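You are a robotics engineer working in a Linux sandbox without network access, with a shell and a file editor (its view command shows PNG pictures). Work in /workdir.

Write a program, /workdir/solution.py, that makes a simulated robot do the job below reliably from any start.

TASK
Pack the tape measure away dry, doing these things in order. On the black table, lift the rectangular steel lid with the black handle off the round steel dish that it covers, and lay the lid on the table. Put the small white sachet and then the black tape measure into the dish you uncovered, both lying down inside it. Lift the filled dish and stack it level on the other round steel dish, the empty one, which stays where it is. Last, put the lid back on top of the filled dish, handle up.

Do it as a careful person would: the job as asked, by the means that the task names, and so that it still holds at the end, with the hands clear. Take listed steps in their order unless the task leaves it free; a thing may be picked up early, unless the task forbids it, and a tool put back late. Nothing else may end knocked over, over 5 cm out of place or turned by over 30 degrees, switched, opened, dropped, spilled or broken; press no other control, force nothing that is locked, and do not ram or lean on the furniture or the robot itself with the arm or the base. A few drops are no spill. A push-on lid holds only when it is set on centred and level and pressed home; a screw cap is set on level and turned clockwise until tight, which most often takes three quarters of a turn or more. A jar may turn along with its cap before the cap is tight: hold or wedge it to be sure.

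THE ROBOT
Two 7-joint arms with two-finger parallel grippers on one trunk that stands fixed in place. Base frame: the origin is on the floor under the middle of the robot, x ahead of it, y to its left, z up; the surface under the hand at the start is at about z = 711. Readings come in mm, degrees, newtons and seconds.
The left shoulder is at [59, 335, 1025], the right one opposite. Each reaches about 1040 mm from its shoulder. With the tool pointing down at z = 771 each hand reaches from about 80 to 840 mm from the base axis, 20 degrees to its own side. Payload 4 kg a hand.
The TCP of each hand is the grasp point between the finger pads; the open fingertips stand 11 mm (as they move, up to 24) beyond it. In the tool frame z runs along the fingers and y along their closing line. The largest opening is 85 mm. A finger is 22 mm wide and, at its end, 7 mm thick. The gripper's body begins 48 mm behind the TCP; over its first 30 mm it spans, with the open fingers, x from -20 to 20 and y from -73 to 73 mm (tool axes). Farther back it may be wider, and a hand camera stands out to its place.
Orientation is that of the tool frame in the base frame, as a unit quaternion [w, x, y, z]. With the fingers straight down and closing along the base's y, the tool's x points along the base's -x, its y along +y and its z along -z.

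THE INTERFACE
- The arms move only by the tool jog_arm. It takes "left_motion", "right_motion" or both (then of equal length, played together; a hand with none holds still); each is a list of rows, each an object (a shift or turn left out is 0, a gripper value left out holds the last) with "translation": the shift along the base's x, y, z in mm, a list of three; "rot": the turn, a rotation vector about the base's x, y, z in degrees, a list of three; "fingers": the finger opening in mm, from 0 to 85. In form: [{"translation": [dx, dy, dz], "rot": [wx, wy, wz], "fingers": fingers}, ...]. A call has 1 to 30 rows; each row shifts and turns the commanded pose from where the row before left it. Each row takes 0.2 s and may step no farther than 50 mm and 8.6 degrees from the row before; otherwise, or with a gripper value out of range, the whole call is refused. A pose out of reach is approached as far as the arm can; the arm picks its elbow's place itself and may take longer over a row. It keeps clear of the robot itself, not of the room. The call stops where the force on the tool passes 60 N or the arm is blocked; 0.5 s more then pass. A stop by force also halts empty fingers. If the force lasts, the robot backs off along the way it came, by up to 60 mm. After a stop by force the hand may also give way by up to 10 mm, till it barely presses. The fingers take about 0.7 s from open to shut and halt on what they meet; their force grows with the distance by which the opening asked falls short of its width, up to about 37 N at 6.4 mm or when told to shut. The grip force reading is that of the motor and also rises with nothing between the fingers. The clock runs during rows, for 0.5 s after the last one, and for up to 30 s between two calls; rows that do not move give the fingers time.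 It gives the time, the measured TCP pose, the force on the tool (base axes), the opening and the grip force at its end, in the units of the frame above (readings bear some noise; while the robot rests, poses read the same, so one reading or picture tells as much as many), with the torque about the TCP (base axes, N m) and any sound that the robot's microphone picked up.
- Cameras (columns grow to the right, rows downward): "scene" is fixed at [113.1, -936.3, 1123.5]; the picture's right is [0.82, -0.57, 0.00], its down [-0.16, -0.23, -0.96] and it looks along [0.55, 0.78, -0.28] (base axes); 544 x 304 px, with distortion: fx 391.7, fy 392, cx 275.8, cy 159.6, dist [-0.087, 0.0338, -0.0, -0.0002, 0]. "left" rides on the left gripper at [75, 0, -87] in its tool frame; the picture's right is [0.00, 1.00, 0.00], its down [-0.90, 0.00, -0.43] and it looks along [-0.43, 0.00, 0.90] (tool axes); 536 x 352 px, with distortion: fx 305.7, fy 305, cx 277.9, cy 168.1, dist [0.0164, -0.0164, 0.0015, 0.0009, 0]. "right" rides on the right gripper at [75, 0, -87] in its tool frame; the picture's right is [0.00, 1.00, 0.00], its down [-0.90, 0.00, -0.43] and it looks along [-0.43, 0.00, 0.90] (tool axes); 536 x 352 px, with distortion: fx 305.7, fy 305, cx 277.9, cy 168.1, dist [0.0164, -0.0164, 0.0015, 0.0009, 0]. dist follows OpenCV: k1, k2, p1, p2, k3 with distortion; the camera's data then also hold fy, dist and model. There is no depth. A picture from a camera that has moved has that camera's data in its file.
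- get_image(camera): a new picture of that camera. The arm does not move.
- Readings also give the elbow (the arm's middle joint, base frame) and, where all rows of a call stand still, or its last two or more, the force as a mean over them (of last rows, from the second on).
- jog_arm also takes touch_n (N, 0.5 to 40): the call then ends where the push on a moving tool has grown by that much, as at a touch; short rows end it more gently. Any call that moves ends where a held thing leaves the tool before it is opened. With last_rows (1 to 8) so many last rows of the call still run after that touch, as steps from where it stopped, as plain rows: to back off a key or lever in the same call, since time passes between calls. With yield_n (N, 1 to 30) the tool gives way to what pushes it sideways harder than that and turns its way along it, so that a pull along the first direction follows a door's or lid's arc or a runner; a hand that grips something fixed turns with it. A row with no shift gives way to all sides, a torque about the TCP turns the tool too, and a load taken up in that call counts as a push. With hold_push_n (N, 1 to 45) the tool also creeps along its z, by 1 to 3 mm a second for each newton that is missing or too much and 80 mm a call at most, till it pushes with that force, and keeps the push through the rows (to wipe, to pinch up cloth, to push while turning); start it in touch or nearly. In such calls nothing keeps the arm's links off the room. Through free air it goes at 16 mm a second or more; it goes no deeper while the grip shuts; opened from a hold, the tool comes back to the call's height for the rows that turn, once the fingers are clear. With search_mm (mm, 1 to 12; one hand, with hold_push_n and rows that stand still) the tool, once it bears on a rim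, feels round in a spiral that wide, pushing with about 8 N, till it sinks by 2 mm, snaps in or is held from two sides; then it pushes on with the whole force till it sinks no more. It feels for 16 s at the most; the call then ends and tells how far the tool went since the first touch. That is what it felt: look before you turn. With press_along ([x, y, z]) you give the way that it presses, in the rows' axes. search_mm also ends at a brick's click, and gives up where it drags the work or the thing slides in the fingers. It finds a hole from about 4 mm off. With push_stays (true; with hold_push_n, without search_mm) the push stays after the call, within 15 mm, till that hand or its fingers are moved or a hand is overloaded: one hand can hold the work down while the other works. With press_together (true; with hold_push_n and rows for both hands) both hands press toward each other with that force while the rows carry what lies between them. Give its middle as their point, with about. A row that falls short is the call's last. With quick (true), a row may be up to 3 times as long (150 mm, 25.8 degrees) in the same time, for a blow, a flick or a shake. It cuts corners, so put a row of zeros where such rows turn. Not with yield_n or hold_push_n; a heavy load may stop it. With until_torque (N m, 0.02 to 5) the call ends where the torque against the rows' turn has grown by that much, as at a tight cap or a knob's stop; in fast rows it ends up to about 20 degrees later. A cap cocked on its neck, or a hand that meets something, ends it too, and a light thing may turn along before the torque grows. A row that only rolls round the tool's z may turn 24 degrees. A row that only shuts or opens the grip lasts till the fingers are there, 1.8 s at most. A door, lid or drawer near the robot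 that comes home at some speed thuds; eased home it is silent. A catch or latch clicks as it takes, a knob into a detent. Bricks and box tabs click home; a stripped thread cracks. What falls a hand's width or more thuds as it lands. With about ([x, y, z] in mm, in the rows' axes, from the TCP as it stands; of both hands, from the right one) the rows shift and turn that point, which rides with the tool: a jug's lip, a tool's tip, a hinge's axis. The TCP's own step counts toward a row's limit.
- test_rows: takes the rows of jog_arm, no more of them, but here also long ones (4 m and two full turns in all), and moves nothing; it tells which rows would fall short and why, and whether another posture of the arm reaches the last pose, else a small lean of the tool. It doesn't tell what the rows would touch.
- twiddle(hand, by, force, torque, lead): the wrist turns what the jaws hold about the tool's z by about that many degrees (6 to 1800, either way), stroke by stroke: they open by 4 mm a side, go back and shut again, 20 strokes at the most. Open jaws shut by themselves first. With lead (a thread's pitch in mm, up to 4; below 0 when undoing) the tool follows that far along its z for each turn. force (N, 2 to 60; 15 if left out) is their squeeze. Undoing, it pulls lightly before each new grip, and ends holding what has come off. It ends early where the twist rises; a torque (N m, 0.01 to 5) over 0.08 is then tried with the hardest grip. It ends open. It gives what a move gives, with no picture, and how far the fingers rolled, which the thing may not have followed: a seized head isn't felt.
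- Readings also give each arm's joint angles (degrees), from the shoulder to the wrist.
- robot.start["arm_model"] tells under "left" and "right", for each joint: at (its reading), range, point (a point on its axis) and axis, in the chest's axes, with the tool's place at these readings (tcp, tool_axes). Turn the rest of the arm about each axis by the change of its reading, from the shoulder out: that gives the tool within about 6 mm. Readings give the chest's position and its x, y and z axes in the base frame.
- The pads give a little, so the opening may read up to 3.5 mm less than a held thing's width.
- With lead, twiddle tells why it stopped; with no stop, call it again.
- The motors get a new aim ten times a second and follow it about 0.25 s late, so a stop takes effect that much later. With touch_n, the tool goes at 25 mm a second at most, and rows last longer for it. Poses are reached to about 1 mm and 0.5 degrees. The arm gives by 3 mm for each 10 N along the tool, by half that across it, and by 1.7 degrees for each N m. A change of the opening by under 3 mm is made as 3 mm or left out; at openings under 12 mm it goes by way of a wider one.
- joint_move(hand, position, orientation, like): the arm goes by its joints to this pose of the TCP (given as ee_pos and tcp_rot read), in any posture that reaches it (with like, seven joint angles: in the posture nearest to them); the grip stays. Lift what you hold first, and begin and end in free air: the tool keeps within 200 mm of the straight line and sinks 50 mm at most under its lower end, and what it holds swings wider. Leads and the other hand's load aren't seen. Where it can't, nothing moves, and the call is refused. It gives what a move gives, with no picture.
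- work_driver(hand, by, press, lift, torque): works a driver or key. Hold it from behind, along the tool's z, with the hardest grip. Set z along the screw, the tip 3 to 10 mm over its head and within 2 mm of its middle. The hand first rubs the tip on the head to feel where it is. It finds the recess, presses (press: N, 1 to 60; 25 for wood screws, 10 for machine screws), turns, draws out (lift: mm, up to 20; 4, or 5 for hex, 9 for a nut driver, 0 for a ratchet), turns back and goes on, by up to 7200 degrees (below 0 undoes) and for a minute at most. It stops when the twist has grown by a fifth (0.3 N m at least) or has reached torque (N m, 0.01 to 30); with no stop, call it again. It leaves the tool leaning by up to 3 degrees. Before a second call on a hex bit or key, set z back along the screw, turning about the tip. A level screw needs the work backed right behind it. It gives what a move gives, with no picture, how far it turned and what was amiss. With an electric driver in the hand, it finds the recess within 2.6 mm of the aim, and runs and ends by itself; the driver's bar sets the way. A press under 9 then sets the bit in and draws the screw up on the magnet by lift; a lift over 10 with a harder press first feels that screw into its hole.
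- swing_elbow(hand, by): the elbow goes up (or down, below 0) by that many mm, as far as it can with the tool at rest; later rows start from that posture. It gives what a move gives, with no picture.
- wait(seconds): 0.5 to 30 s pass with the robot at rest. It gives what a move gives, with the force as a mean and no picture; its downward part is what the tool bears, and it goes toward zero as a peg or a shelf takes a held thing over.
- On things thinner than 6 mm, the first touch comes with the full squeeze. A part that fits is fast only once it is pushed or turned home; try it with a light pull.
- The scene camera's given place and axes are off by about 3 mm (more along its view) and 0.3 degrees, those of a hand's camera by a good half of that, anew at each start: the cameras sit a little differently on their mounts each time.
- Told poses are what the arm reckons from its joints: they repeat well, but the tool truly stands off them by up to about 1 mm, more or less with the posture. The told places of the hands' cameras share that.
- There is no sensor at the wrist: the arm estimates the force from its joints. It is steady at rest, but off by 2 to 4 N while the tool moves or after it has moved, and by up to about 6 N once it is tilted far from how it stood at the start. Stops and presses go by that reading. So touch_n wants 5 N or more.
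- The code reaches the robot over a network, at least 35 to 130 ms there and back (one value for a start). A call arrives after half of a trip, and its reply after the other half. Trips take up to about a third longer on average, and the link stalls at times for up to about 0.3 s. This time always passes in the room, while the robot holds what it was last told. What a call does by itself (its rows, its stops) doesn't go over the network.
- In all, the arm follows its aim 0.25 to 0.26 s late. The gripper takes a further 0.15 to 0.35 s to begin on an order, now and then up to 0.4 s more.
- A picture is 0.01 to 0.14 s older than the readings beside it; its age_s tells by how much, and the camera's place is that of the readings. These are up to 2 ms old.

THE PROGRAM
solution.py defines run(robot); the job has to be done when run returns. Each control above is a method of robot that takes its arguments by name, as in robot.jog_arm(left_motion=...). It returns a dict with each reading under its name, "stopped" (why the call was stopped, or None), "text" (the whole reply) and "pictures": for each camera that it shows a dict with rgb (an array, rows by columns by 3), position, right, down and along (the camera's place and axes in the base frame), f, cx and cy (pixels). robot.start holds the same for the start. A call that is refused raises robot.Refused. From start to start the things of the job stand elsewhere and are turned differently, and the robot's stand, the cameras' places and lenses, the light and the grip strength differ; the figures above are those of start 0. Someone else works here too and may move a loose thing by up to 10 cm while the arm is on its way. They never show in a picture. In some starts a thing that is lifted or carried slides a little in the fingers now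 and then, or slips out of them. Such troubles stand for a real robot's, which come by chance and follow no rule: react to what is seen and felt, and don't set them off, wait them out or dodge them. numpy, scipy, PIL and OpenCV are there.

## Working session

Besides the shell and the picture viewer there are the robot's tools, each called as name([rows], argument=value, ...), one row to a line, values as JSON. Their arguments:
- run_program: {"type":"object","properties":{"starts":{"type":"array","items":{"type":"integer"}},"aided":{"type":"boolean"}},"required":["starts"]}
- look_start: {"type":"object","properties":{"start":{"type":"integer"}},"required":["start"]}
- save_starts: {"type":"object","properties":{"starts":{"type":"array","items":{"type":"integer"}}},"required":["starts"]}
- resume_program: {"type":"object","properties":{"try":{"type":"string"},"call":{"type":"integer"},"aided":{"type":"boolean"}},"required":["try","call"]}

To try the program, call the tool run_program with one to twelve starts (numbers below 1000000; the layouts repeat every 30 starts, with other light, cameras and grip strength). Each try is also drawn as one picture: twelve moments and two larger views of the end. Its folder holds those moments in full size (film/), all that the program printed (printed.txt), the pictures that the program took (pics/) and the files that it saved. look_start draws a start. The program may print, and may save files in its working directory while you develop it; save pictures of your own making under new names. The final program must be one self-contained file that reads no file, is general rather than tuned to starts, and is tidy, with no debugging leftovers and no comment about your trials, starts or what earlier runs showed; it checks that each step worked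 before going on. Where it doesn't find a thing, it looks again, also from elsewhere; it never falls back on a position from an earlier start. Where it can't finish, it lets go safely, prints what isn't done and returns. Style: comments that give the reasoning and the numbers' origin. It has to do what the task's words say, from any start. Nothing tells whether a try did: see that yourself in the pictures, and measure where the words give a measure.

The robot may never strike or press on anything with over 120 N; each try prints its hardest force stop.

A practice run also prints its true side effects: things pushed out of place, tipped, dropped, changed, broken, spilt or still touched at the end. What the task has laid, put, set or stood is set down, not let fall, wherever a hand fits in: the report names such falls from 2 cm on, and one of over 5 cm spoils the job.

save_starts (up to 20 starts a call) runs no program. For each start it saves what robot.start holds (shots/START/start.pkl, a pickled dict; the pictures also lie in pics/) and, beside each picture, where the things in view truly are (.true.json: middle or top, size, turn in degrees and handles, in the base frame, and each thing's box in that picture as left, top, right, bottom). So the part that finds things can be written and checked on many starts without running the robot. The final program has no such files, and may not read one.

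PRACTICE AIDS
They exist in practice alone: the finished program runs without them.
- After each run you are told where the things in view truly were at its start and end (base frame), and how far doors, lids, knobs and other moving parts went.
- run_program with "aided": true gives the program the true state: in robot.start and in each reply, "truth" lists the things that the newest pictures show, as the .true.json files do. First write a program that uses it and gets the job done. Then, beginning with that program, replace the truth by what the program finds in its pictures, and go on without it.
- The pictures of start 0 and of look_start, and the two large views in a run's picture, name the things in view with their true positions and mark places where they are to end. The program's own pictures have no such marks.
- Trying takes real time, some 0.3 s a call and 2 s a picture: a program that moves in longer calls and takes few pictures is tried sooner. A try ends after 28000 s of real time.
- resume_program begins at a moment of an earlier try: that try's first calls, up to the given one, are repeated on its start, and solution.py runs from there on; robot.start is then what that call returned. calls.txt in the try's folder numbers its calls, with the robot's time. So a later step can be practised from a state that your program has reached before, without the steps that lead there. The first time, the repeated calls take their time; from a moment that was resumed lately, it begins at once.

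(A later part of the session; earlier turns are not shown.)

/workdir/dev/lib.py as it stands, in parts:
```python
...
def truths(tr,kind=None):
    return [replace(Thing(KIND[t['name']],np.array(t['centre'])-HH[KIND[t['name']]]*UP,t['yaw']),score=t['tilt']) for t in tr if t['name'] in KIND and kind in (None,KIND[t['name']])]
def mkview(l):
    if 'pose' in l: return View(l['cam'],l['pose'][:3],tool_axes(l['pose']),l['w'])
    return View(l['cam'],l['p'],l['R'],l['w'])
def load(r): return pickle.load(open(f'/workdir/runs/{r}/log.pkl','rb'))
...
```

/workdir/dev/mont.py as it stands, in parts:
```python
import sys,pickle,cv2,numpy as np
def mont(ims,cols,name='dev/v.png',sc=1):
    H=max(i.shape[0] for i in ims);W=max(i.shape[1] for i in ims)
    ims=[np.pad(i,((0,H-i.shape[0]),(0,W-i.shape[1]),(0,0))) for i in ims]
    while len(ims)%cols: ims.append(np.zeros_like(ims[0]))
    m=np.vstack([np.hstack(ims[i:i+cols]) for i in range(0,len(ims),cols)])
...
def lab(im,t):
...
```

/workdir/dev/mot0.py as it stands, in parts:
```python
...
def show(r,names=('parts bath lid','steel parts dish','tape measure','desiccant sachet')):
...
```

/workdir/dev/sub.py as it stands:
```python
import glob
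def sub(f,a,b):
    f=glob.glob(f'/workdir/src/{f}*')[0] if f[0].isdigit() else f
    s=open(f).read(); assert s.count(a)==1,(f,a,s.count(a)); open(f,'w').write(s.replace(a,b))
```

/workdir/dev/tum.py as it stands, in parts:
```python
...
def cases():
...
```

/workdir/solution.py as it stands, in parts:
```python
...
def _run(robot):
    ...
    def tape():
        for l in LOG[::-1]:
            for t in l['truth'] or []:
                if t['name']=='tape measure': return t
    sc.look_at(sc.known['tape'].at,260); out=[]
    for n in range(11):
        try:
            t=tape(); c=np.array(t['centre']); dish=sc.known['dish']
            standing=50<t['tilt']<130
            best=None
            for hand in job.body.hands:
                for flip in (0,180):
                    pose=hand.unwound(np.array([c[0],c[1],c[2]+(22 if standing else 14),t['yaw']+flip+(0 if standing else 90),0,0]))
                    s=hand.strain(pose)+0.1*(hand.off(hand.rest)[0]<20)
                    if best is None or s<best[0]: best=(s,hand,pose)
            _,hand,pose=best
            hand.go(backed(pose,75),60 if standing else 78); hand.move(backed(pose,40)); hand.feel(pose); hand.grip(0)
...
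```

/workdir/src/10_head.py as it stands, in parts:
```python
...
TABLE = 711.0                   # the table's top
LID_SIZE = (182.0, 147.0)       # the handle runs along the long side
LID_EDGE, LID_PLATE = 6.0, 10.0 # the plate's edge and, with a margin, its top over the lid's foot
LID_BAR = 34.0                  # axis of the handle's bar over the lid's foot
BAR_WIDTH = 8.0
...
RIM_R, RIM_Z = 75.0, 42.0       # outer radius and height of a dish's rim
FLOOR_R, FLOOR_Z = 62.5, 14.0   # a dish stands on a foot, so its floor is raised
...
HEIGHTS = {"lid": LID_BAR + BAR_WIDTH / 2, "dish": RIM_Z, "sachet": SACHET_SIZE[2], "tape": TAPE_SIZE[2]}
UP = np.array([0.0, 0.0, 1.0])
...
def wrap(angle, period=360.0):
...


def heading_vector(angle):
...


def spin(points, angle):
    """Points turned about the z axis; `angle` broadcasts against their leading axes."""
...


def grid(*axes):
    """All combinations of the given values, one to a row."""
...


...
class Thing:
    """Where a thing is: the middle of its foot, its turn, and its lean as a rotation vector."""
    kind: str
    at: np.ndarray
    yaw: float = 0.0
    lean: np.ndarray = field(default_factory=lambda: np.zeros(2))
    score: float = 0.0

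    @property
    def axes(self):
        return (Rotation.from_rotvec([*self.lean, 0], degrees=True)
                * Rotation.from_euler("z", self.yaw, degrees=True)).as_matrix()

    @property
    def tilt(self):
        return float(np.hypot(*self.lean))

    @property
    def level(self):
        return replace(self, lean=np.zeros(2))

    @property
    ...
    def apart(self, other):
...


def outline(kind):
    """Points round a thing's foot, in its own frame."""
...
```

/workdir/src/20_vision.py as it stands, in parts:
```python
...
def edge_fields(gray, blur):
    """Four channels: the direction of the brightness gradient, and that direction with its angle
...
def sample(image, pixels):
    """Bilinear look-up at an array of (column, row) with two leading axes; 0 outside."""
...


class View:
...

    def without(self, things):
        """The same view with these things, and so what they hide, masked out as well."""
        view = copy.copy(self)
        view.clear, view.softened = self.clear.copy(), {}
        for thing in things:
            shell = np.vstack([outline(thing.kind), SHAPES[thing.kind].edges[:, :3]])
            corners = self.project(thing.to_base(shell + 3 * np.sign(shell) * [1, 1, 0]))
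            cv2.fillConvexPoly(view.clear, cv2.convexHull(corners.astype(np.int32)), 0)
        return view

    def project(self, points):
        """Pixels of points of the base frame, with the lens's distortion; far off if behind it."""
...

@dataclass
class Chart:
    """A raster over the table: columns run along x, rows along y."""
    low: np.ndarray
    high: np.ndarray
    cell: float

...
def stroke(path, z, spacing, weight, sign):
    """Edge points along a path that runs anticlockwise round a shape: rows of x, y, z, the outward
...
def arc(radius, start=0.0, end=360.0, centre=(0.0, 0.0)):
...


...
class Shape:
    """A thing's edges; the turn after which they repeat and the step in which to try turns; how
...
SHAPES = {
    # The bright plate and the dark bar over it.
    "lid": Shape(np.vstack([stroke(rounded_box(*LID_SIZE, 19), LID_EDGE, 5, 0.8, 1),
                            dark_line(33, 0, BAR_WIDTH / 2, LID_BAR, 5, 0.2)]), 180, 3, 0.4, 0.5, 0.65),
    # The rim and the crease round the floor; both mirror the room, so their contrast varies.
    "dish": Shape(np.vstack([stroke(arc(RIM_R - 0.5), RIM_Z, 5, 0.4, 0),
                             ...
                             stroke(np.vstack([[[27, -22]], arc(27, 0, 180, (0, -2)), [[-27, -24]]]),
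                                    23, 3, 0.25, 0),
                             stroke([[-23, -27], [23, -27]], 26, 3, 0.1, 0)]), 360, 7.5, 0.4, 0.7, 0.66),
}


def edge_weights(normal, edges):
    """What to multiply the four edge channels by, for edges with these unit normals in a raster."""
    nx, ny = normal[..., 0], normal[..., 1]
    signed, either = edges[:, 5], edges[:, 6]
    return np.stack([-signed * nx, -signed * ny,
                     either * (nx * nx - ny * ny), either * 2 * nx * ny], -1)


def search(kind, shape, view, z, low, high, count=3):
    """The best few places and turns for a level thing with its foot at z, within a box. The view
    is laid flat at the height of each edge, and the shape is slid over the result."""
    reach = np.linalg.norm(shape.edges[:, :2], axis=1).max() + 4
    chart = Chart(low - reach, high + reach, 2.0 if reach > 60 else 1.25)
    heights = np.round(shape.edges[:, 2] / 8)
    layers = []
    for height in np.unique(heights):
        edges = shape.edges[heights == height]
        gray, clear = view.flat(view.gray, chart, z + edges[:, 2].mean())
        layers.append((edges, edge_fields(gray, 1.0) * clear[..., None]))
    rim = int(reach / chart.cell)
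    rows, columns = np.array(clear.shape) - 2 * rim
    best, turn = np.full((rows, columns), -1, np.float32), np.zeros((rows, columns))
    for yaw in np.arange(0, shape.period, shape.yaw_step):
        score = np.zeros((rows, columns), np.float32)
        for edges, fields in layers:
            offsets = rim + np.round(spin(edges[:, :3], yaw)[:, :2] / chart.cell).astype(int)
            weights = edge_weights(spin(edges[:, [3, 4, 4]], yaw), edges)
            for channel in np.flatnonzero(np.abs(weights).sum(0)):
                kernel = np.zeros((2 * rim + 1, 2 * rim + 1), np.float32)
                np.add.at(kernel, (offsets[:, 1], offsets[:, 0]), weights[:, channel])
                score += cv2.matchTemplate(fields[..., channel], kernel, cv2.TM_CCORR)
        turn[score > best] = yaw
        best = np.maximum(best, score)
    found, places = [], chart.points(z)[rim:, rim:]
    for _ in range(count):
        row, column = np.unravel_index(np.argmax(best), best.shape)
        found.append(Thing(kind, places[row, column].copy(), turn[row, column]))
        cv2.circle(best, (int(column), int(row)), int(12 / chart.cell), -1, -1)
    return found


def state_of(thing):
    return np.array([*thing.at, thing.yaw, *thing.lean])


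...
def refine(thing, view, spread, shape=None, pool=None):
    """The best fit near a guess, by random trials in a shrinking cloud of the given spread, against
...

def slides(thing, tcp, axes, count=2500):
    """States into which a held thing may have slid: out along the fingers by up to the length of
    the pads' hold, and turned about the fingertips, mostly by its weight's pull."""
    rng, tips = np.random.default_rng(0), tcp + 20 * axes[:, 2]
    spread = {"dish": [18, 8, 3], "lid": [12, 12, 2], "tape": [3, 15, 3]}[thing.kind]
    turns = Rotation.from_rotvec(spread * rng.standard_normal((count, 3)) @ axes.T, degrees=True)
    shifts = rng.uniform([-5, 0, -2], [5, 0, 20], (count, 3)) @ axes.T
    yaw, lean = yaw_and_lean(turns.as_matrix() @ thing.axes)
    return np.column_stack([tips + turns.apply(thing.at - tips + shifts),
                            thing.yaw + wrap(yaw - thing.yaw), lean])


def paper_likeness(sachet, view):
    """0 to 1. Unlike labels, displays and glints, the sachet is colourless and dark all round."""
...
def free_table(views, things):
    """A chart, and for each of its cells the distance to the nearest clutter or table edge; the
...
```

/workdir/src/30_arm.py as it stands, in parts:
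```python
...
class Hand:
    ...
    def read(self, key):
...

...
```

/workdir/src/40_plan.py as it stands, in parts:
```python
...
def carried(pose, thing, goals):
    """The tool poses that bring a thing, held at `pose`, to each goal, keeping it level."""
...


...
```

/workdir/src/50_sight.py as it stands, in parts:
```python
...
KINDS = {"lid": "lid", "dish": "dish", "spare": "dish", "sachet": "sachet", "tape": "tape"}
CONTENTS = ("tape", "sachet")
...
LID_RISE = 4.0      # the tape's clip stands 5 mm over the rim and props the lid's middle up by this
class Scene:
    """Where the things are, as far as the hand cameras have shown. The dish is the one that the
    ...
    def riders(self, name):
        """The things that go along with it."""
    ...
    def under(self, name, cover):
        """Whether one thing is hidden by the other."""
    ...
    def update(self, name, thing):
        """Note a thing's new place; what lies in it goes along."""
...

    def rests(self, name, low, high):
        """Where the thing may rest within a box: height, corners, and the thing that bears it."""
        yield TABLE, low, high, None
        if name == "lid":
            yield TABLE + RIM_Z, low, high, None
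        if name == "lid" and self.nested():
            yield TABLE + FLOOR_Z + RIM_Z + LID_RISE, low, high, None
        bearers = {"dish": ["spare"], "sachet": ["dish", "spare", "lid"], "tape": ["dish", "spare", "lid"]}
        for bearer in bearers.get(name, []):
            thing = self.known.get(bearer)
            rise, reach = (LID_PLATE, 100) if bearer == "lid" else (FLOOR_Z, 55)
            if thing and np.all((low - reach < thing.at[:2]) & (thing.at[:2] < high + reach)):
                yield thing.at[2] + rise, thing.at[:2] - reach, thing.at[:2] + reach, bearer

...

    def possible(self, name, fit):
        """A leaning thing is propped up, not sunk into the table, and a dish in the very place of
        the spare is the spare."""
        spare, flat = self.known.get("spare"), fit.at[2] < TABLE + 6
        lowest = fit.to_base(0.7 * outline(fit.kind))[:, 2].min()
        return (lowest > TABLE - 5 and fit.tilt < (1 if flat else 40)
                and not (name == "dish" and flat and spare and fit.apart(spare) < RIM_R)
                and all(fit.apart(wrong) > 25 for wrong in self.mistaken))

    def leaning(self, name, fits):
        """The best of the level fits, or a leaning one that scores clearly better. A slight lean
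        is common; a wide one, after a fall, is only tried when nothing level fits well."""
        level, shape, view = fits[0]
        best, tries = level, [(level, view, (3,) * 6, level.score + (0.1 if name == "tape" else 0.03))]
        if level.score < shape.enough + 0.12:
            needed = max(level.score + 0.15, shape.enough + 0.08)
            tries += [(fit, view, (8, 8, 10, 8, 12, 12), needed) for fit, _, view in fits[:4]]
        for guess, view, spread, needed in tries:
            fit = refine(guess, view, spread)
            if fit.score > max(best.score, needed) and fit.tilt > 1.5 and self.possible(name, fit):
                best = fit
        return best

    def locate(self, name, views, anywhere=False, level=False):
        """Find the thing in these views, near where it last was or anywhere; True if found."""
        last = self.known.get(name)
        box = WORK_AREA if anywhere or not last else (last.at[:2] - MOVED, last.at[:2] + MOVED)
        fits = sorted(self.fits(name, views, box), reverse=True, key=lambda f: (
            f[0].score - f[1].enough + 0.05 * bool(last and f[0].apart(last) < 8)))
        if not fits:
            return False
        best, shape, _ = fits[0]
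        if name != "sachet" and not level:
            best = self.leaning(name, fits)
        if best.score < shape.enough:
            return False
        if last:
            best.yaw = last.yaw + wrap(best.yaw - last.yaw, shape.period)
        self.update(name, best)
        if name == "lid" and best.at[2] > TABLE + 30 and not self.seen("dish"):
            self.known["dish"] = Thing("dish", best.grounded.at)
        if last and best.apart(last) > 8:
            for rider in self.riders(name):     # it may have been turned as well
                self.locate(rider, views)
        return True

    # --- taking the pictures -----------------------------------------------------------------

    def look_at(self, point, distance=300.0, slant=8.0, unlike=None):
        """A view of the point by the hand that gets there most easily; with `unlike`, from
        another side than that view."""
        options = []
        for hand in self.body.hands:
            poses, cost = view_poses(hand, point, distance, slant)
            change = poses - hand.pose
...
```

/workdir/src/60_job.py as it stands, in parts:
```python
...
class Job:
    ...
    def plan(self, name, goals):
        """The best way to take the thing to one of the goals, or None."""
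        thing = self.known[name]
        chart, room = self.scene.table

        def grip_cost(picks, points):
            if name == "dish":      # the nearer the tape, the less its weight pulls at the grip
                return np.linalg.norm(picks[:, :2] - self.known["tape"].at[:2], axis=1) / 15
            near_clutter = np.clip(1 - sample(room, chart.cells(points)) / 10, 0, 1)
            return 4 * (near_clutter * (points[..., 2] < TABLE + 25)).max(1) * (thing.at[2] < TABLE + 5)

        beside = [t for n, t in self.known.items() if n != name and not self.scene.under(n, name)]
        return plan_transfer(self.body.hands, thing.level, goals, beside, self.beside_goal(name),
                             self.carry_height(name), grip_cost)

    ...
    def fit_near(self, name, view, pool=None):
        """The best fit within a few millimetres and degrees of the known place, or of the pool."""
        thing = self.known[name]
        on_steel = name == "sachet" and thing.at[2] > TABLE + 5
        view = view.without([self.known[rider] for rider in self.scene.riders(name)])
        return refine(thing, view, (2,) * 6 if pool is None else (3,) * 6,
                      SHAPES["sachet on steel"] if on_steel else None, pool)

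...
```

```bash
cd /workdir; cat > dev/t15.py <<'E'
exec(open('/workdir/dev/tum.py').read().split("if __name__")[0])
from multiprocessing import Pool
R_,Z_,DK=map(float,sys.argv[1:4])
path=np.vstack([[[R_,-R_+2]],arc(R_,0,180,(0,0)),[[-R_,-R_+2],[-R_+2,-R_],[R_-2,-R_],[R_,-R_+2]]])
SH=Shape(np.vstack([stroke(path,Z_,2,1-DK,0),stroke(path,Z_,2,DK,-1)]),360,7.5,0.5,.7,.5)
SHAPES['tape']=SH
def work(k):
    r,i,L,t=C[k]; res=[]; sc=[]
    known={n:Thing(*v) for n,v in L[i]['known'].items()}
    chart,room=free_table([mkview(l) for l in L[:6]],[Thing(*v) for v in L[6]['known'].values()])
    for j in (i,i+1):
        v=mkview(L[j]); c=np.array(t['centre'])
        dish=min(truths(L[j]['truth'],'dish'),key=lambda d:d.apart(known['dish']),default=known['dish'])
        vt=v.without([dish,known['spare'],known['lid']])
        F=[refine(g,w,(3,3,0,5,0,0)) for w,z,lo,hi in ((vt,TABLE,c[:2]-130,c[:2]+130),(v,TABLE+14,dish.at[:2]-45,dish.at[:2]+45)) for g in search('tape',SH,w,z,lo,hi)]
        F.sort(key=lambda f:-f.score)
        good=[f for f in F if np.hypot(*(f.at-c)[:2])<20]; bad=[f for f in F if np.hypot(*(f.at-c)[:2])>=20]
        g=good[0] if good else None; g2=g and refine(g,vt if g.at[2]<715 else v,(3,3,3,5,7,7))
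        res.append((f"s{g.score:.2f} e{np.hypot(*(g.at-c)[:2]):2.0f} dy{wrap(g.yaw-t['yaw']-180):4.0f} >s{g2.score:.2f} t{g2.tilt:2.0f}" if g else ' '*27)+f" false{bad[0].score if bad else 0:.2f}")
        sc.append((g.score if g else 0,bad[0].score if bad else 0))
    return t['tilt'],sc,f"{r[-2:]}#{i} t{t['tilt']:3d} z{t['centre'][2]:.0f} | "+' | '.join(res)
C=[c for c in cases() if c[3]['tilt']>(12 if len(sys.argv)>4 else 130)]
cv2.setNumThreads(1)
with Pool(2) as p: R=p.map(work,range(len(C)))
S=np.array([s for t,sc,_ in R if t>130 for s in sc]); print(sys.argv[1:],'true',np.percentile(S[:,0],[0,10,25,50])*100,'false',np.percentile(S[:,1],[50,90,100])*100,'wins',(S[:,0]>S[:,1]).sum(),len(S))
if len(sys.argv)>4:
    for r in sorted(R,key=lambda r:-r[0]): print(r[2])
E
for a in "26 31 0.3" "25 32 0.3" "27 29 0.3" "26 31 0" "26 31 0.6"; do OMP_NUM_THREADS=1 python3 dev/t15.py $a; done;  OMP_NUM_THREADS=1 python3 dev/t15.py 26 31 0.3 v
```

```text
['26', '31', '0.3'] true [ 0.  42.1 47.4 54.6] false [41.6 48.6 55.6] wins 19 24
['25', '32', '0.3'] true [40.5 43.1 49.6 59.2] false [40.5 49.5 55.7] wins 21 24
['27', '29', '0.3'] true [ 0.   0.  44.6 48.4] false [43.7 49.8 54.4] wins 17 24
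['26', '31', '0'] true [37.9 48.6 53.5 60.2] false [46.3 55.1 58.2] wins 20 24
['26', '31', '0.6'] true [ 0.   0.  47.7 54.6] false [47.2 52.9 58.8] wins 19 24
['26', '31', '0.3', 'v'] true [ 0.  42.1 47.4 54.6] false [41.6 48.6 55.6] wins 19 24
31#22 t180 z728 | s0.54 e 3 dy  -0 >s0.73 t 8 false0.28 | s0.48 e 4 dy   4 >s0.52 t 6 false0.44
39#35 t180 z728 |                             false0.41 |                             false0.44
45#24 t180 z728 | s0.44 e 5 dy  35 >s0.53 t19 false0.36 | s0.41 e16 dy  49 >s0.46 t 4 false0.44
49#31 t180 z728 | s0.45 e 3 dy  -9 >s0.47 t 6 false0.42 | s0.55 e 5 dy   0 >s0.63 t 8 false0.41
39#28 t179 z746 | s0.69 e 2 dy  -2 >s0.81 t12 false0.28 | s0.72 e 3 dy  -2 >s0.82 t14 false0.40
39#20 t173 z730 | s0.50 e 3 dy  -1 >s0.65 t17 false0.28 | s0.44 e 6 dy   1 >s0.61 t15 false0.44
31#26 t168 z729 | s0.62 e 6 dy -10 >s0.63 t 1 false0.41 | s0.49 e 0 dy  -0 >s0.54 t 7 false0.56
45#30 t168 z729 | s0.55 e 5 dy  -2 >s0.64 t24 false0.36 | s0.50 e16 dy  -2 >s0.51 t 3 false0.42
49#21 t168 z729 | s0.49 e 6 dy  16 >s0.54 t12 false0.48 | s0.60 e 2 dy  -0 >s0.62 t 3 false0.49
49#33 t168 z743 | s0.81 e 6 dy   0 >s0.85 t 5 false0.45 | s0.75 e 3 dy   0 >s0.89 t18 false0.28
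49#37 t168 z743 | s0.82 e 7 dy  -4 >s0.90 t 4 false0.45 | s0.80 e 3 dy   1 >s0.89 t15 false0.54
39#30 t167 z743 | s0.75 e 5 dy  -1 >s0.80 t16 false0.37 | s0.70 e 3 dy   0 >s0.81 t15 false0.27
31#20 t 90 z738 |                             false0.47 |                             false0.51
31#30 t 90 z742 |                             false0.41 | s0.48 e 5 dy-162 >s0.49 t 4 false0.41
31#32 t 90 z756 | s0.62 e 8 dy   1 >s0.66 t10 false0.41 | s0.57 e 4 dy -75 >s0.69 t20 false0.46
31#34 t 90 z753 | s0.49 e15 dy   1 >s0.50 t 4 false0.40 | s0.58 e 8 dy-133 >s0.61 t 6 false0.61
31#36 t 90 z739 |                             false0.45 |                             false0.39
31#38 t 90 z739 | s0.36 e12 dy   2 >s0.41 t13 false0.46 | s0.48 e 1 dy  10 >s0.55 t12 false0.49
39#37 t 90 z753 | s0.50 e 7 dy   0 >s0.57 t18 false0.35 | s0.51 e12 dy  82 >s0.53 t 4 false0.57
45#20 t 90 z738 | s0.33 e15 dy 105 >s0.36 t 8 false0.36 | s0.47 e 9 dy-151 >s0.58 t22 false0.77
45#22 t 90 z739 | s0.45 e18 dy  -1 >s0.56 t12 false0.39 | s0.36 e15 dy 173 >s0.38 t 3 false0.43
45#28 t 90 z739 | s0.28 e11 dy -27 >s0.29 t 1 false0.37 |                             false0.55
45#33 t 90 z739 | s0.29 e11 dy -86 >s0.34 t 7 false0.36 |                             false0.48
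45#39 t 90 z739 |                             false0.42 |                             false0.42
49#25 t 90 z753 | s0.49 e 6 dy-129 >s0.54 t13 false0.45 | s0.44 e10 dy-180 >s0.46 t 4 false0.44
49#29 t 90 z739 | s0.47 e 5 dy -99 >s0.53 t12 false0.41 | s0.41 e18 dy-178 >s0.44 t 7 false0.35
49#35 t 90 z739 |                             false0.55 |                             false0.49
49#39 t 90 z739 | s0.50 e 5 dy 172 >s0.53 t13 false0.37 |                             false0.40
39#26 t 53 z743 |                             false0.47 |                             false0.51
```

```bash
cd /workdir; cat > dev/t16.py <<'E'
exec(open('/workdir/dev/lib.py').read())
from multiprocessing import Pool
def work(r):
    out=[]; L=load(r)
    for i,l in enumerate(L):
        if 'look_near' not in l['name'] or 'spare' not in l['known']: continue
        sp=Thing(*l['known']['spare']); D=[d for d in truths(l['truth'],'dish') if d.apart(sp)<30]
        if not D or any(t.apart(sp)<150 and t.at[2]>740 for t in truths(l['truth'],'lid')): continue
        nested=any(d.at[2]>720 for d in D); v=mkview(l); s=[]
        for z in (TABLE,TABLE+14):
            s.append(max(refine(g,v,(3,3,0,3,0,0)).score for g in search('dish',SHAPES['dish'],v,z,sp.at[:2]-55,sp.at[:2]+55)))
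        if max(s)>0.45: out.append((nested,*s,max(d.score for d in D),r[4:],i))
    return out
runs=[os.path.basename(p) for p in sorted(glob.glob('/workdir/runs/01[126]_*'))]
cv2.setNumThreads(1)
with Pool(2) as p: R=sum(p.map(work,runs),[])
for n in (True,False):
    A=[r for r in R if r[0]==n]; A.sort(key=lambda r:(r[2]-r[1])*(1 if n else -1))
    print('nested',n,len(A),' '.join(f"{r[1]:.2f}/{r[2]:.2f}(t{r[3]},{r[4][5:]}#{r[5]})" for r in A[:14]))
E
OMP_NUM_THREADS=1 python3 dev/t16.py
```

```text
nested True 27 0.77/0.78(t0,37#43) 0.53/0.69(t4,117#39) 0.57/0.74(t4,117#40) 0.49/0.68(t4,117#38) 0.42/0.62(t0,58#48) 0.42/0.64(t0,102#37) 0.47/0.71(t0,69#47) 0.52/0.78(t4,37#38) 0.43/0.69(t0,42#36) 0.42/0.69(t0,42#44) 0.49/0.76(t4,95#39) 0.47/0.75(t0,117#54) 0.42/0.73(t0,118#35) 0.36/0.67(t0,102#41)
nested False 102 0.50/0.59(t0,63#69) 0.62/0.69(t0,63#101) 0.52/0.60(t0,63#118) 0.55/0.62(t0,74#159) 0.54/0.61(t0,74#142) 0.54/0.60(t0,74#127) 0.56/0.61(t0,74#112) 0.57/0.63(t0,74#97) 0.57/0.61(t0,74#80) 0.69/0.74(t0,74#72) 0.72/0.74(t0,74#78) 0.61/0.64(t0,61#102) 0.89/0.90(t0,74#158) 0.89/0.90(t0,74#79)
```

```bash
cd /workdir; cp -r src dev/src_v2; python3 - <<'E'
exec(open('dev/sub.py').read())
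# ---- head
sub('10','''LID_EDGE, LID_PLATE = 6.0, 10.0 # the plate's edge and, with a margin, its top over the lid's foot
''','''LID_EDGE = 6.0                  # the plate's outline over the lid's foot
LID_PLATE = 10.0                # the plate's top, with a margin
''')
sub('10','''    """Where a thing is: the middle of its foot, its turn, and its lean as a rotation vector."""
''','''    """Where a thing is: the middle of its foot, its turn, and its lean as a rotation vector; how
    well that fitted; and the name of its look, for a kind that has more than one."""
''')
sub('10','''    score: float = 0.0

''','''    score: float = 0.0
    look: str = ""

    @property
    def shape(self):
        return SHAPES[self.look or self.kind]

''')
# ---- vision
sub('20','''    def without(self, things):
        """The same view with these things, and so what they hide, masked out as well."""
        view = copy.copy(self)
        view.clear, view.softened = self.clear.copy(), {}
        for thing in things:
            shell = np.vstack([outline(thing.kind), SHAPES[thing.kind].edges[:, :3]])
''','''    def without(self, things, specks=np.zeros((0, 3))):
        """The same view with these things, and so what they hide, and these points masked out."""
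        view = copy.copy(self)
        view.clear, view.softened = self.clear.copy(), {}
        for pixel in self.project(specks).astype(int).tolist():
            cv2.circle(view.clear, pixel, 2, 0, -1)
        for thing in things:
            shell = np.vstack([outline(thing.kind), thing.shape.edges[:, :3]])
''')
sub('20','''@dataclass
class Shape:
    """A thing's edges; the turn after which they repeat and the step in which to try turns; how
    far the true edges may stray; the share of them that has to be in view; and the score that a
    true find reaches, 1 being a clear edge all round."""
''','''def case_corners(roll=None):
    """Corners of the tape's case: lying on its clip, or standing on its rim, rolled by `roll`."""
    face = np.vstack([arc(26)[:37:3], [[-26, -23], [-23, -26], [23, -26], [26, -23]]])
    if roll is None:
        return np.vstack([np.column_stack([face, np.full(len(face), z)]) for z in (6, 32)])
    x, z, _ = spin(face[:, [0, 1, 1]], roll).T
    return np.vstack([np.column_stack([x, np.full_like(x, y), z - z.min() + 2]) for y in (-13, 13)])


@dataclass
class Shape:
    """A thing's edges, or the corners of one that only shows as a silhouette; the turn after which
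    they repeat and the step in which to try turns; how far the true edges may stray; the share of
    them that has to be in view; and the score that a true find reaches, 1 being a clear edge."""
''')
sub('20','''23, 3, 0.25, 0),
                             stroke([[-23, -27], [23, -27]], 26, 3, 0.1, 0)]), 360, 7.5, 0.4, 0.7, 0.66),
}
''','''23, 3, 0.25, 0),
                             stroke([[-23, -27], [23, -27]], 26, 3, 0.1, 0)]), 360, 7.5, 0.4, 0.7, 0.66),
}
# A tape that has fallen may lie on its clip, or stand on its front, its side or its round back.
TUMBLED = {"upturned": None, "standing 1": 0, "standing 2": 90, "standing 3": 180}
SHAPES.update({look: Shape(case_corners(roll), 360, 20, 0.8, 0.75, 0.42) for look, roll in TUMBLED.items()})
''')
sub('20','''def edge_weights(normal, edges):
    """What to multiply the four edge channels by, for edges with these unit normals in a raster."""
    nx, ny = normal[..., 0], normal[..., 1]
    signed, either = edges[:, 5], edges[:, 6]
''','''def edge_weights(normal, signed, either):
    """What to multiply the four edge channels by, for edges with these unit normals in a raster."""
    nx, ny = normal[..., 0], normal[..., 1]
''')
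sub('20','''def search(kind, shape, view, z, low, high, count=3):
    """The best few places and turns for a level thing with its foot at z, within a box. The view
    is laid flat at the height of each edge, and the shape is slid over the result."""
''','''def search(kind, look, view, z, low, high, count=3):
    """The best few places and turns for a level thing with its foot at z, within a box. The view
    is laid flat at the height of each edge, and the shape is slid over the result."""
    shape = SHAPES[look]
''')
sub('20','edge_weights(spin(edges[:, [3, 4, 4]], yaw), edges)','edge_weights(spin(edges[:, [3, 4, 4]], yaw), *edges[:, 5:].T)')
sub('20','Thing(kind, places[row, column].copy(), turn[row, column])','Thing(kind, places[row, column].copy(), turn[row, column], look=look)')
s=open('src/20_vision.py').read()
a=s.index('def state_of'); b=s.index('def slides')
s=s[:a]+'''def search_tumbled(look, views, z, low, high, count=2):
    """The same for the tape's silhouette, which changes with the place and so is tried at each."""
    shape, found = SHAPES[look], []
    spots = grid(*(np.arange(low[i], high[i], 7.0) for i in (0, 1)), [z])
    for view in views:
        spots = spots[sample(view.clear, view.project(spots[None] + 25 * UP))[0] > 0.5]
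    for yaw in np.arange(0, shape.period, shape.yaw_step) if len(spots) else []:
        score = match(shape, views, np.column_stack([spots, np.tile([yaw, 0, 0], (len(spots), 1))]), 2.5)
        found.append(Thing("tape", spots[np.argmax(score)], yaw, score=score.max(), look=look))
    return sorted(found, key=lambda thing: -thing.score)[:count]


def silhouette(pixels):
    """Points along the hull of each set of pixels, the hull's direction there, and their weights:
    a dark thing's outline is as often a glint as a step down."""
    ways = heading_vector(np.arange(0, -360, -15))[:, :2]
    corners = np.take_along_axis(pixels, np.argmax(pixels @ ways.T, 1)[..., None], 1)
    sides = np.tile(np.roll(corners, -1, 1) - corners, (1, 3, 1))
    share = np.linalg.norm(sides, axis=-1)
    share /= share.sum(1, keepdims=True) + 1e-9
    along = np.repeat([1 / 6, 3 / 6, 5 / 6], len(ways))[:, None]
    return np.tile(corners, (1, 3, 1)) + along * sides, sides, -DARK * share, (1 - DARK) * share
DARK=0.3

def match(shape, views, states, soft):
    """How well the shape fits the views in each state (x, y, z, yaw, lean about x, about y), its
    edges being allowed `soft` mm of play. What is hidden does not count against it, as long as
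    enough of it is in view."""
    edges, scores = shape.edges, []
    axes = (Rotation.from_rotvec(np.pad(states[:, 4:], ((0, 0), (0, 1))), degrees=True)
            * Rotation.from_euler("z", states[:, 3:4], degrees=True)).as_matrix()
    points = edges[:, :3] @ np.swapaxes(axes, 1, 2) + states[:, None, :3]
    for view in views:
        pixels = view.project(points)
        if edges.shape[1] == 3:
            pixels, tangent, signed, either = silhouette(pixels)
        else:
            onward = (edges[:, [4, 3, 3]] * [-1, 1, 0]) @ np.swapaxes(axes, 1, 2)
            tangent, (signed, either) = view.project(points + onward) - pixels, edges[:, 5:].T
        # Seen from above, with rows running downward, the outside lies to this side.
        normal = tangent[..., ::-1] * [-1, 1] / (np.linalg.norm(tangent, axis=-1, keepdims=True) + 1e-9)
        fields = view.edges(soft * view.picture["f"] / np.linalg.norm(states[0, :3] - view.position))
        fit = (sample(fields, pixels) * edge_weights(normal, signed, either)).sum(2)
        weight = np.abs(signed) + either
        seen = (sample(view.clear, pixels) * weight).sum(1)
        scores.append(np.minimum(fit, weight).sum(1) / np.maximum(seen, shape.in_view))
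    return np.mean(scores, 0)


def refine(thing, views, spread, pool=None):
    """The best fit near a guess, by random trials in a shrinking cloud of the given spread, against
    ever sharper edges. A slight pull toward the guess holds still what the pictures leave open."""
    rng, shape = np.random.default_rng(0), thing.shape
    guess, spread = np.array([*thing.at, thing.yaw, *thing.lean]), np.array(spread, float)
    spread[3] *= thing.kind != "dish"
    if pool is None:
        pool = guess + spread * rng.standard_normal((1200 if spread[4] else 200, 6))
    pool = np.vstack([guess, pool])
    for shrink in (1.0, 0.7, 0.5, 0.35, 0.25, 0.18, 0.12, 0.08, 0.05, 0.0):
        score = match(shape, views, pool, shape.play + 1.6 * max(shrink - 0.12, 0))
        pull = 0.002 * np.minimum(((pool - guess) / np.maximum(spread, 1e-6)) ** 2, 4).sum(1)
        order = np.argsort(pull - score)[:16]
        state, best = pool[order[0]], score[order[0]]
        kin = pool[rng.choice(order, (3, 150 if spread[4] else 60))]
        pool = np.vstack([pool[order], kin[0] + 0.6 * (kin[1] - kin[2])
                          + 0.3 * shrink * spread * rng.standard_normal(kin[0].shape)])
    return replace(thing, at=state[:3], yaw=state[3], lean=state[4:], score=float(best))


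'''+s[b:]
open('src/20_vision.py','w').write(s)

# ---- sight
s=open('src/50_sight.py').read()
a=s.index('    def rests'); b=s.index('    def possible')
s=s[:a]+'''    def rests(self, name, views, low, high):
        """Where the thing may rest within a box: height, corners, the thing that bears it, and the
        views without what stands higher. The dish only gets into the spare by being carried."""
        places = [(TABLE, low, high, None)]
        if name == "lid":
            places.append((TABLE + RIM_Z, low, high, None))
        if name == "lid" and self.nested():
            places.append((TABLE + FLOOR_Z + RIM_Z + LID_RISE, low, high, None))
        lifted = name == "dish" and self.known[name].at[2] > TABLE + 5
        for bearer in ("dish", "spare", "lid") if name in CONTENTS else ["spare"] * lifted:
            thing = self.known.get(bearer)
            rise, reach = (LID_PLATE, 100) if bearer == "lid" else (FLOOR_Z, 55)
            if thing and np.all((low - reach < thing.at[:2]) & (thing.at[:2] < high + reach)):
                places.append((thing.at[2] + rise, thing.at[:2] - reach, thing.at[:2] + reach, bearer))
        for z, low, high, bearer in places:
            above = [t for n, t in self.known.items() if n not in (name, bearer) and name != "lid"
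                     and t.at[2] + HEIGHTS[t.kind] > z + 5 and not self.under(n, bearer)]
            yield z, low, high, bearer, [view.without(above) for view in views]

    def fits(self, name, views, box):
        """The best few level fits in each view, on each thing that may bear it, each with its view.
        The camera's errors differ from view to view by more than the width of a sharp edge, so
        the views are not pooled."""
        kind, last = KINDS[name], self.known.get(name)
        for z, low, high, bearer, masked in self.rests(name, views, *box):
            look = "sachet on steel" if name == "sachet" and bearer else kind
            for view in masked:
                guesses, least = search(kind, look, view, z, low, high), 0
                if last and abs(last.at[2] - z) < 7:
                    guesses.append(replace(last.level, at=np.array([*last.at[:2], z]), look=look))
                if name == "dish" and bearer:   # the empty spare fits one 14 mm higher nearly as well
                    spare = search(kind, look, view, TABLE, low, high)[0]
                    least = refine(spare, [view], (3, 3, 0, 0, 0, 0)).score + 0.1
                for guess in guesses:
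                    fit = refine(guess, [view], (3, 3, 0, 3, 0, 0))
                    if name == "sachet" and not bearer:
                        fit.score *= paper_likeness(fit, view)
                    if fit.score > least and self.possible(name, fit):
                        yield fit, view

'''+s[b:]
open('src/50_sight.py','w').write(s)
sub('50','''        level, shape, view = fits[0]
''','''        level, view = fits[0]
''')
sub('50','''level.score < shape.enough + 0.12:
            needed = max(level.score + 0.15, shape.enough + 0.08)
            tries += [(fit, view, (8, 8, 10, 8, 12, 12), needed) for fit, _, view in fits[:4]]''','''level.score < level.shape.enough + 0.12:
            needed = max(level.score + 0.15, level.shape.enough + 0.08)
            tries += [(fit, view, (8, 8, 10, 8, 12, 12), needed) for fit, view in fits[:4]]''')
sub('50','refine(guess, view, spread)','refine(guess, [view], spread)')
sub('50','f[0].score - f[1].enough','f[0].score - f[0].shape.enough')
sub('50','''        best, shape, _ = fits[0]
        if name != "sachet" and not level:
            best = self.leaning(name, fits)
        if best.score < shape.enough:
            return False
        if last:
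            best.yaw = last.yaw + wrap(best.yaw - last.yaw, shape.period)
''','''        best = fits[0][0] if level or name == "sachet" else self.leaning(name, fits)
        if best.score < best.shape.enough:
            return False
        if last:
            best.yaw = last.yaw + wrap(best.yaw - last.yaw, best.shape.period)
''')
sub('50','''    # --- taking the pictures ---''','''    def fit_tumbled(self, views, point, reach):
        """The best fit of a tape whose clip does not show. Black on black, its silhouette is faint
        and like others in any one view, so here the views are pooled and the clutter is masked."""
        chart, room = self.table
        views = [view.without([], chart.points(TABLE + 3)[room < 1]) for view in views]
        fits = [refine(guess, masked, (3, 3, 0, 8, 0, 0))
                for z, low, high, _, masked in self.rests("tape", views, point[:2] - reach, point[:2] + reach)
                for look in TUMBLED for guess in search_tumbled(look, masked, z, low, high)]
        return max(fits, key=lambda fit: fit.score, default=Thing("tape", point))

    # --- taking the pictures ---''')
sub('60','''        thing = self.known[name]
        on_steel = name == "sachet" and thing.at[2] > TABLE + 5
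        view = view.without([self.known[rider] for rider in self.scene.riders(name)])
        return refine(thing, view, (2,) * 6 if pool is None else (3,) * 6,
                      SHAPES["sachet on steel"] if on_steel else None, pool)
''','''        view = view.without([self.known[rider] for rider in self.scene.riders(name)])
        return refine(self.known[name], [view], (2,) * 6 if pool is None else (3,) * 6, pool)
''')
E
cat > dev/t17.py <<'E'
exec(open('/workdir/dev/tum.py').read().split("if __name__")[0])
from multiprocessing import Pool
DARK=float(sys.argv[1]); K=float(sys.argv[2])
def work(k):
    r,i,L,t=C[k]; sc=Scene(None); t0=time.time()
    sc.known={n:Thing(*v) for n,v in L[i]['known'].items()}
    sc.table=free_table([mkview(l) for l in L[:6]],[Thing(*v) for v in L[6]['known'].values()])
    V=[mkview(L[j]) for j in (i,i+1)]; c=np.array(t['centre'])
    sc.known['dish']=min(truths(L[i]['truth'],'dish'),key=lambda d:d.apart(sc.known['dish']),default=sc.known['dish'])
    for v in V:
        if K: rgb=cv2.GaussianBlur(v.rgb,(0,0),1.5); v.sharp=edge_fields((v.gray+20)*((rgb[...,2]+5)/(rgb[...,0]+5))**K-20,0.9)
    g=sc.fit_tumbled(V,c,150); dt=time.time()-t0; st='standing' in g.look
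    f=sc.fit_tumbled([v.without([Thing('tape',np.array([*c[:2],z]),y) for y in (0,45) for z in (c[2]-28,c[2])]) for v in V],c,150)
    dy=wrap(g.yaw-t['yaw'],180) if st else wrap(g.yaw-t['yaw']-180); e=np.hypot(*(g.at-c)[:2])
    okk=bool(e<12 and st==(t['tilt']<130) and abs(dy)<20)
    return okk,g.score,f.score,f"{r[-2:]}#{i} t{t['tilt']:3d} z{t['centre'][2]:.0f} | {g.look} s{g.score:.2f} e{e:2.0f} dy{dy:3.0f} false{f.score:.2f} {dt:.0f}s"
C=[c for c in cases() if c[3]['tilt']>12]
cv2.setNumThreads(1)
with Pool(2) as p: R=p.map(work,range(len(C)))
print(sys.argv[1:],'ok',sum(r[0] for r in R),'of',len(R),'true q',np.percentile([r[1] for r in R if r[0]],[0,10,25,50])*100,'false q',np.percentile([r[2] for r in R],[50,90,100])*100)
for r in R:
    if not r[0] or len(sys.argv)>3: print('   ',r[3])
E
for a in "0.3 0 v" "0.3 1.5" "0.1 1.5" "0.3 2.5"; do OMP_NUM_THREADS=1 python3 dev/t17.py $a; done
```

```text
multiprocessing.pool.RemoteTraceback: 
"""
Traceback (most recent call last):
  File "/workdir/dev/t17.py", line 12, in work
    g=sc.fit_tumbled(V,c,150); dt=time.time()-t0; st='standing' in g.look
  File "<string>", line 1162, in fit_tumbled
  File "<string>", line 379, in search_tumbled
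  File "<string>", line 158, in sample
cv2.error: OpenCV(4.12.0) /io/opencv/modules/imgproc/src/imgwarp.cpp:1703: error: (-215:Assertion failed) !_map1.empty() in function 'remap'

"""

The above exception was the direct cause of the following exception:

Traceback (most recent call last):
  File "/workdir/dev/t17.py", line 19, in <module>
    with Pool(2) as p: R=p.map(work,range(len(C)))
                         ~~~~~^^^^^^^^^^^^^^^^^^^^
cv2.error: OpenCV(4.12.0) /io/opencv/modules/imgproc/src/imgwarp.cpp:1703: error: (-215:Assertion failed) !_map1.empty() in function 'remap'

multiprocessing.pool.RemoteTraceback: 
"""
Traceback (most recent call last):
  File "/workdir/dev/t17.py", line 12, in work
    g=sc.fit_tumbled(V,c,150); dt=time.time()-t0; st='standing' in g.look
  File "<string>", line 1162, in fit_tumbled
  File "<string>", line 379, in search_tumbled
  File "<string>", line 158, in sample
cv2.error: OpenCV(4.12.0) /io/opencv/modules/imgproc/src/imgwarp.cpp:1703: error: (-215:Assertion failed) !_map1.empty() in function 'remap'

"""

The above exception was the direct cause of the following exception:

Traceback (most recent call last):
  File "/workdir/dev/t17.py", line 19, in <module>
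    with Pool(2) as p: R=p.map(work,range(len(C)))
                         ~~~~~^^^^^^^^^^^^^^^^^^^^
cv2.error: OpenCV(4.12.0) /io/opencv/modules/imgproc/src/imgwarp.cpp:1703: error: (-215:Assertion failed) !_map1.empty() in function 'remap'

multiprocessing.pool.RemoteTraceback: 
"""
Traceback (most recent call last):
  File "/workdir/dev/t17.py", line 12, in work
    g=sc.fit_tumbled(V,c,150); dt=time.time()-t0; st='standing' in g.look
  File "<string>", line 1162, in fit_tumbled
  File "<string>", line 379, in search_tumbled
  File "<string>", line 158, in sample
cv2.error: OpenCV(4.12.0) /io/opencv/modules/imgproc/src/imgwarp.cpp:1703: error: (-215:Assertion failed) !_map1.empty() in function 'remap'

"""

The above exception was the direct cause of the following exception:

Traceback (most recent call last):
  File "/workdir/dev/t17.py", line 19, in <module>
    with Pool(2) as p: R=p.map(work,range(len(C)))
                         ~~~~~^^^^^^^^^^^^^^^^^^^^
cv2.error: OpenCV(4.12.0) /io/opencv/modules/imgproc/src/imgwarp.cpp:1703: error: (-215:Assertion failed) !_map1.empty() in function 'remap'

multiprocessing.pool.RemoteTraceback: 
"""
Traceback (most recent call last):
  File "/workdir/dev/t17.py", line 12, in work
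    g=sc.fit_tumbled(V,c,150); dt=time.time()-t0; st='standing' in g.look
  File "<string>", line 1162, in fit_tumbled
  File "<string>", line 379, in search_tumbled
  File "<string>", line 158, in sample
cv2.error: OpenCV(4.12.0) /io/opencv/modules/imgproc/src/imgwarp.cpp:1703: error: (-215:Assertion failed) !_map1.empty() in function 'remap'

"""

The above exception was the direct cause of the following exception:

Traceback (most recent call last):
  File "/workdir/dev/t17.py", line 19, in <module>
    with Pool(2) as p: R=p.map(work,range(len(C)))
                         ~~~~~^^^^^^^^^^^^^^^^^^^^
cv2.error: OpenCV(4.12.0) /io/opencv/modules/imgproc/src/imgwarp.cpp:1703: error: (-215:Assertion failed) !_map1.empty() in function 'remap'
```

```bash
cd /workdir; python3 - <<'E'
exec(open('dev/sub.py').read())
sub('20','''    for view in views:
        spots = spots[sample(view.clear, view.project(spots[None] + 25 * UP))[0] > 0.5]
''','''    spots = spots[np.all([sample(v.clear, v.project(spots[None] + 25 * UP))[0] > 0.5 for v in views], 0)]
''')
E
for a in "0.3 0 v" "0.3 1.5" "0.1 1.5" "0.3 2.5"; do OMP_NUM_THREADS=1 python3 dev/t17.py $a 2>&1 | tail -31; done
```

```text
['0.3', '0', 'v'] ok 23 of 29 true q [30.5 36.4 43.5 57.1] false q [30.1 33.4 34.3]
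    31#20 t 90 z738 | standing 2 s0.40 e 8 dy -1 false0.31 3s
    31#22 t180 z728 | upturned s0.51 e 4 dy -2 false0.28 2s
    31#26 t168 z729 | upturned s0.55 e 2 dy  0 false0.33 3s
    31#30 t 90 z742 | standing 1 s0.44 e 3 dy -0 false0.26 2s
    31#32 t 90 z756 | standing 2 s0.72 e 6 dy  1 false0.34 2s
    31#34 t 90 z753 | standing 2 s0.72 e 5 dy  2 false0.32 2s
    31#36 t 90 z739 | standing 1 s0.43 e 5 dy -9 false0.29 2s
    31#38 t 90 z739 | standing 1 s0.58 e 4 dy -3 false0.34 3s
    39#20 t173 z730 | upturned s0.41 e 1 dy -9 false0.27 2s
    39#26 t 53 z743 | upturned s0.38 e 6 dy176 false0.30 2s
    39#28 t179 z746 | upturned s0.73 e 1 dy  3 false0.32 2s
    39#30 t167 z743 | upturned s0.65 e 4 dy  1 false0.33 2s
    39#35 t180 z728 | upturned s0.31 e15 dy-125 false0.30 2s
    39#37 t 90 z753 | standing 2 s0.67 e 4 dy  2 false0.32 2s
    45#20 t 90 z738 | standing 2 s0.66 e 6 dy  3 false0.34 2s
    45#22 t 90 z739 | standing 1 s0.36 e 8 dy-15 false0.29 2s
    45#24 t180 z728 | standing 2 s0.29 e11 dy-50 false0.23 2s
    45#28 t 90 z739 | standing 2 s0.35 e 6 dy -0 false0.31 2s
    45#30 t168 z729 | upturned s0.57 e 6 dy  0 false0.23 2s
    45#33 t 90 z739 | standing 1 s0.30 e92 dy 63 false0.29 2s
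    45#39 t 90 z739 | standing 2 s0.35 e25 dy -5 false0.31 2s
    49#21 t168 z729 | upturned s0.42 e 9 dy-80 false0.33 2s
    49#25 t 90 z753 | standing 2 s0.66 e 5 dy  1 false0.29 2s
    49#29 t 90 z739 | standing 1 s0.52 e 4 dy -3 false0.24 2s
    49#31 t180 z728 | upturned s0.58 e 6 dy -2 false0.25 2s
    49#33 t168 z743 | upturned s0.79 e 5 dy  1 false0.33 2s
    49#35 t 90 z739 | standing 2 s0.31 e 9 dy  0 false0.28 2s
    49#37 t168 z743 | upturned s0.82 e 5 dy -4 false0.27 2s
    49#39 t 90 z739 | standing 1 s0.50 e 2 dy -5 false0.33 2s
['0.3', '1.5'] ok 25 of 29 true q [37.2 43.7 53.1 61.4] false q [32.2 37.8 38.2]
    39#26 t 53 z743 | upturned s0.43 e 6 dy176 false0.27 2s
    39#35 t180 z728 | upturned s0.39 e 5 dy120 false0.34 2s
    45#24 t180 z728 | standing 2 s0.34 e 9 dy-59 false0.26 2s
    45#33 t 90 z739 | standing 1 s0.31 e92 dy 57 false0.30 2s
['0.1', '1.5'] ok 25 of 29 true q [38.4 42.6 50.4 60.3] false q [34.9 38.8 40.2]
    39#26 t 53 z743 | upturned s0.43 e 3 dy178 false0.32 2s
    39#35 t180 z728 | upturned s0.39 e159 dy148 false0.39 2s
    45#24 t180 z728 | upturned s0.36 e 5 dy 29 false0.30 2s
    45#33 t 90 z739 | standing 1 s0.35 e91 dy 63 false0.35 2s
['0.3', '2.5'] ok 25 of 29 true q [44.2 47.5 57.2 63.4] false q [34.8 40.6 41.5]
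    39#26 t 53 z743 | standing 1 s0.40 e 3 dy-82 false0.31 3s
    39#35 t180 z728 | upturned s0.44 e 6 dy168 false0.37 3s
    45#24 t180 z728 | upturned s0.40 e 6 dy 29 false0.28 2s
    45#33 t 90 z739 | standing 2 s0.34 e73 dy-27 false0.33 2s
```

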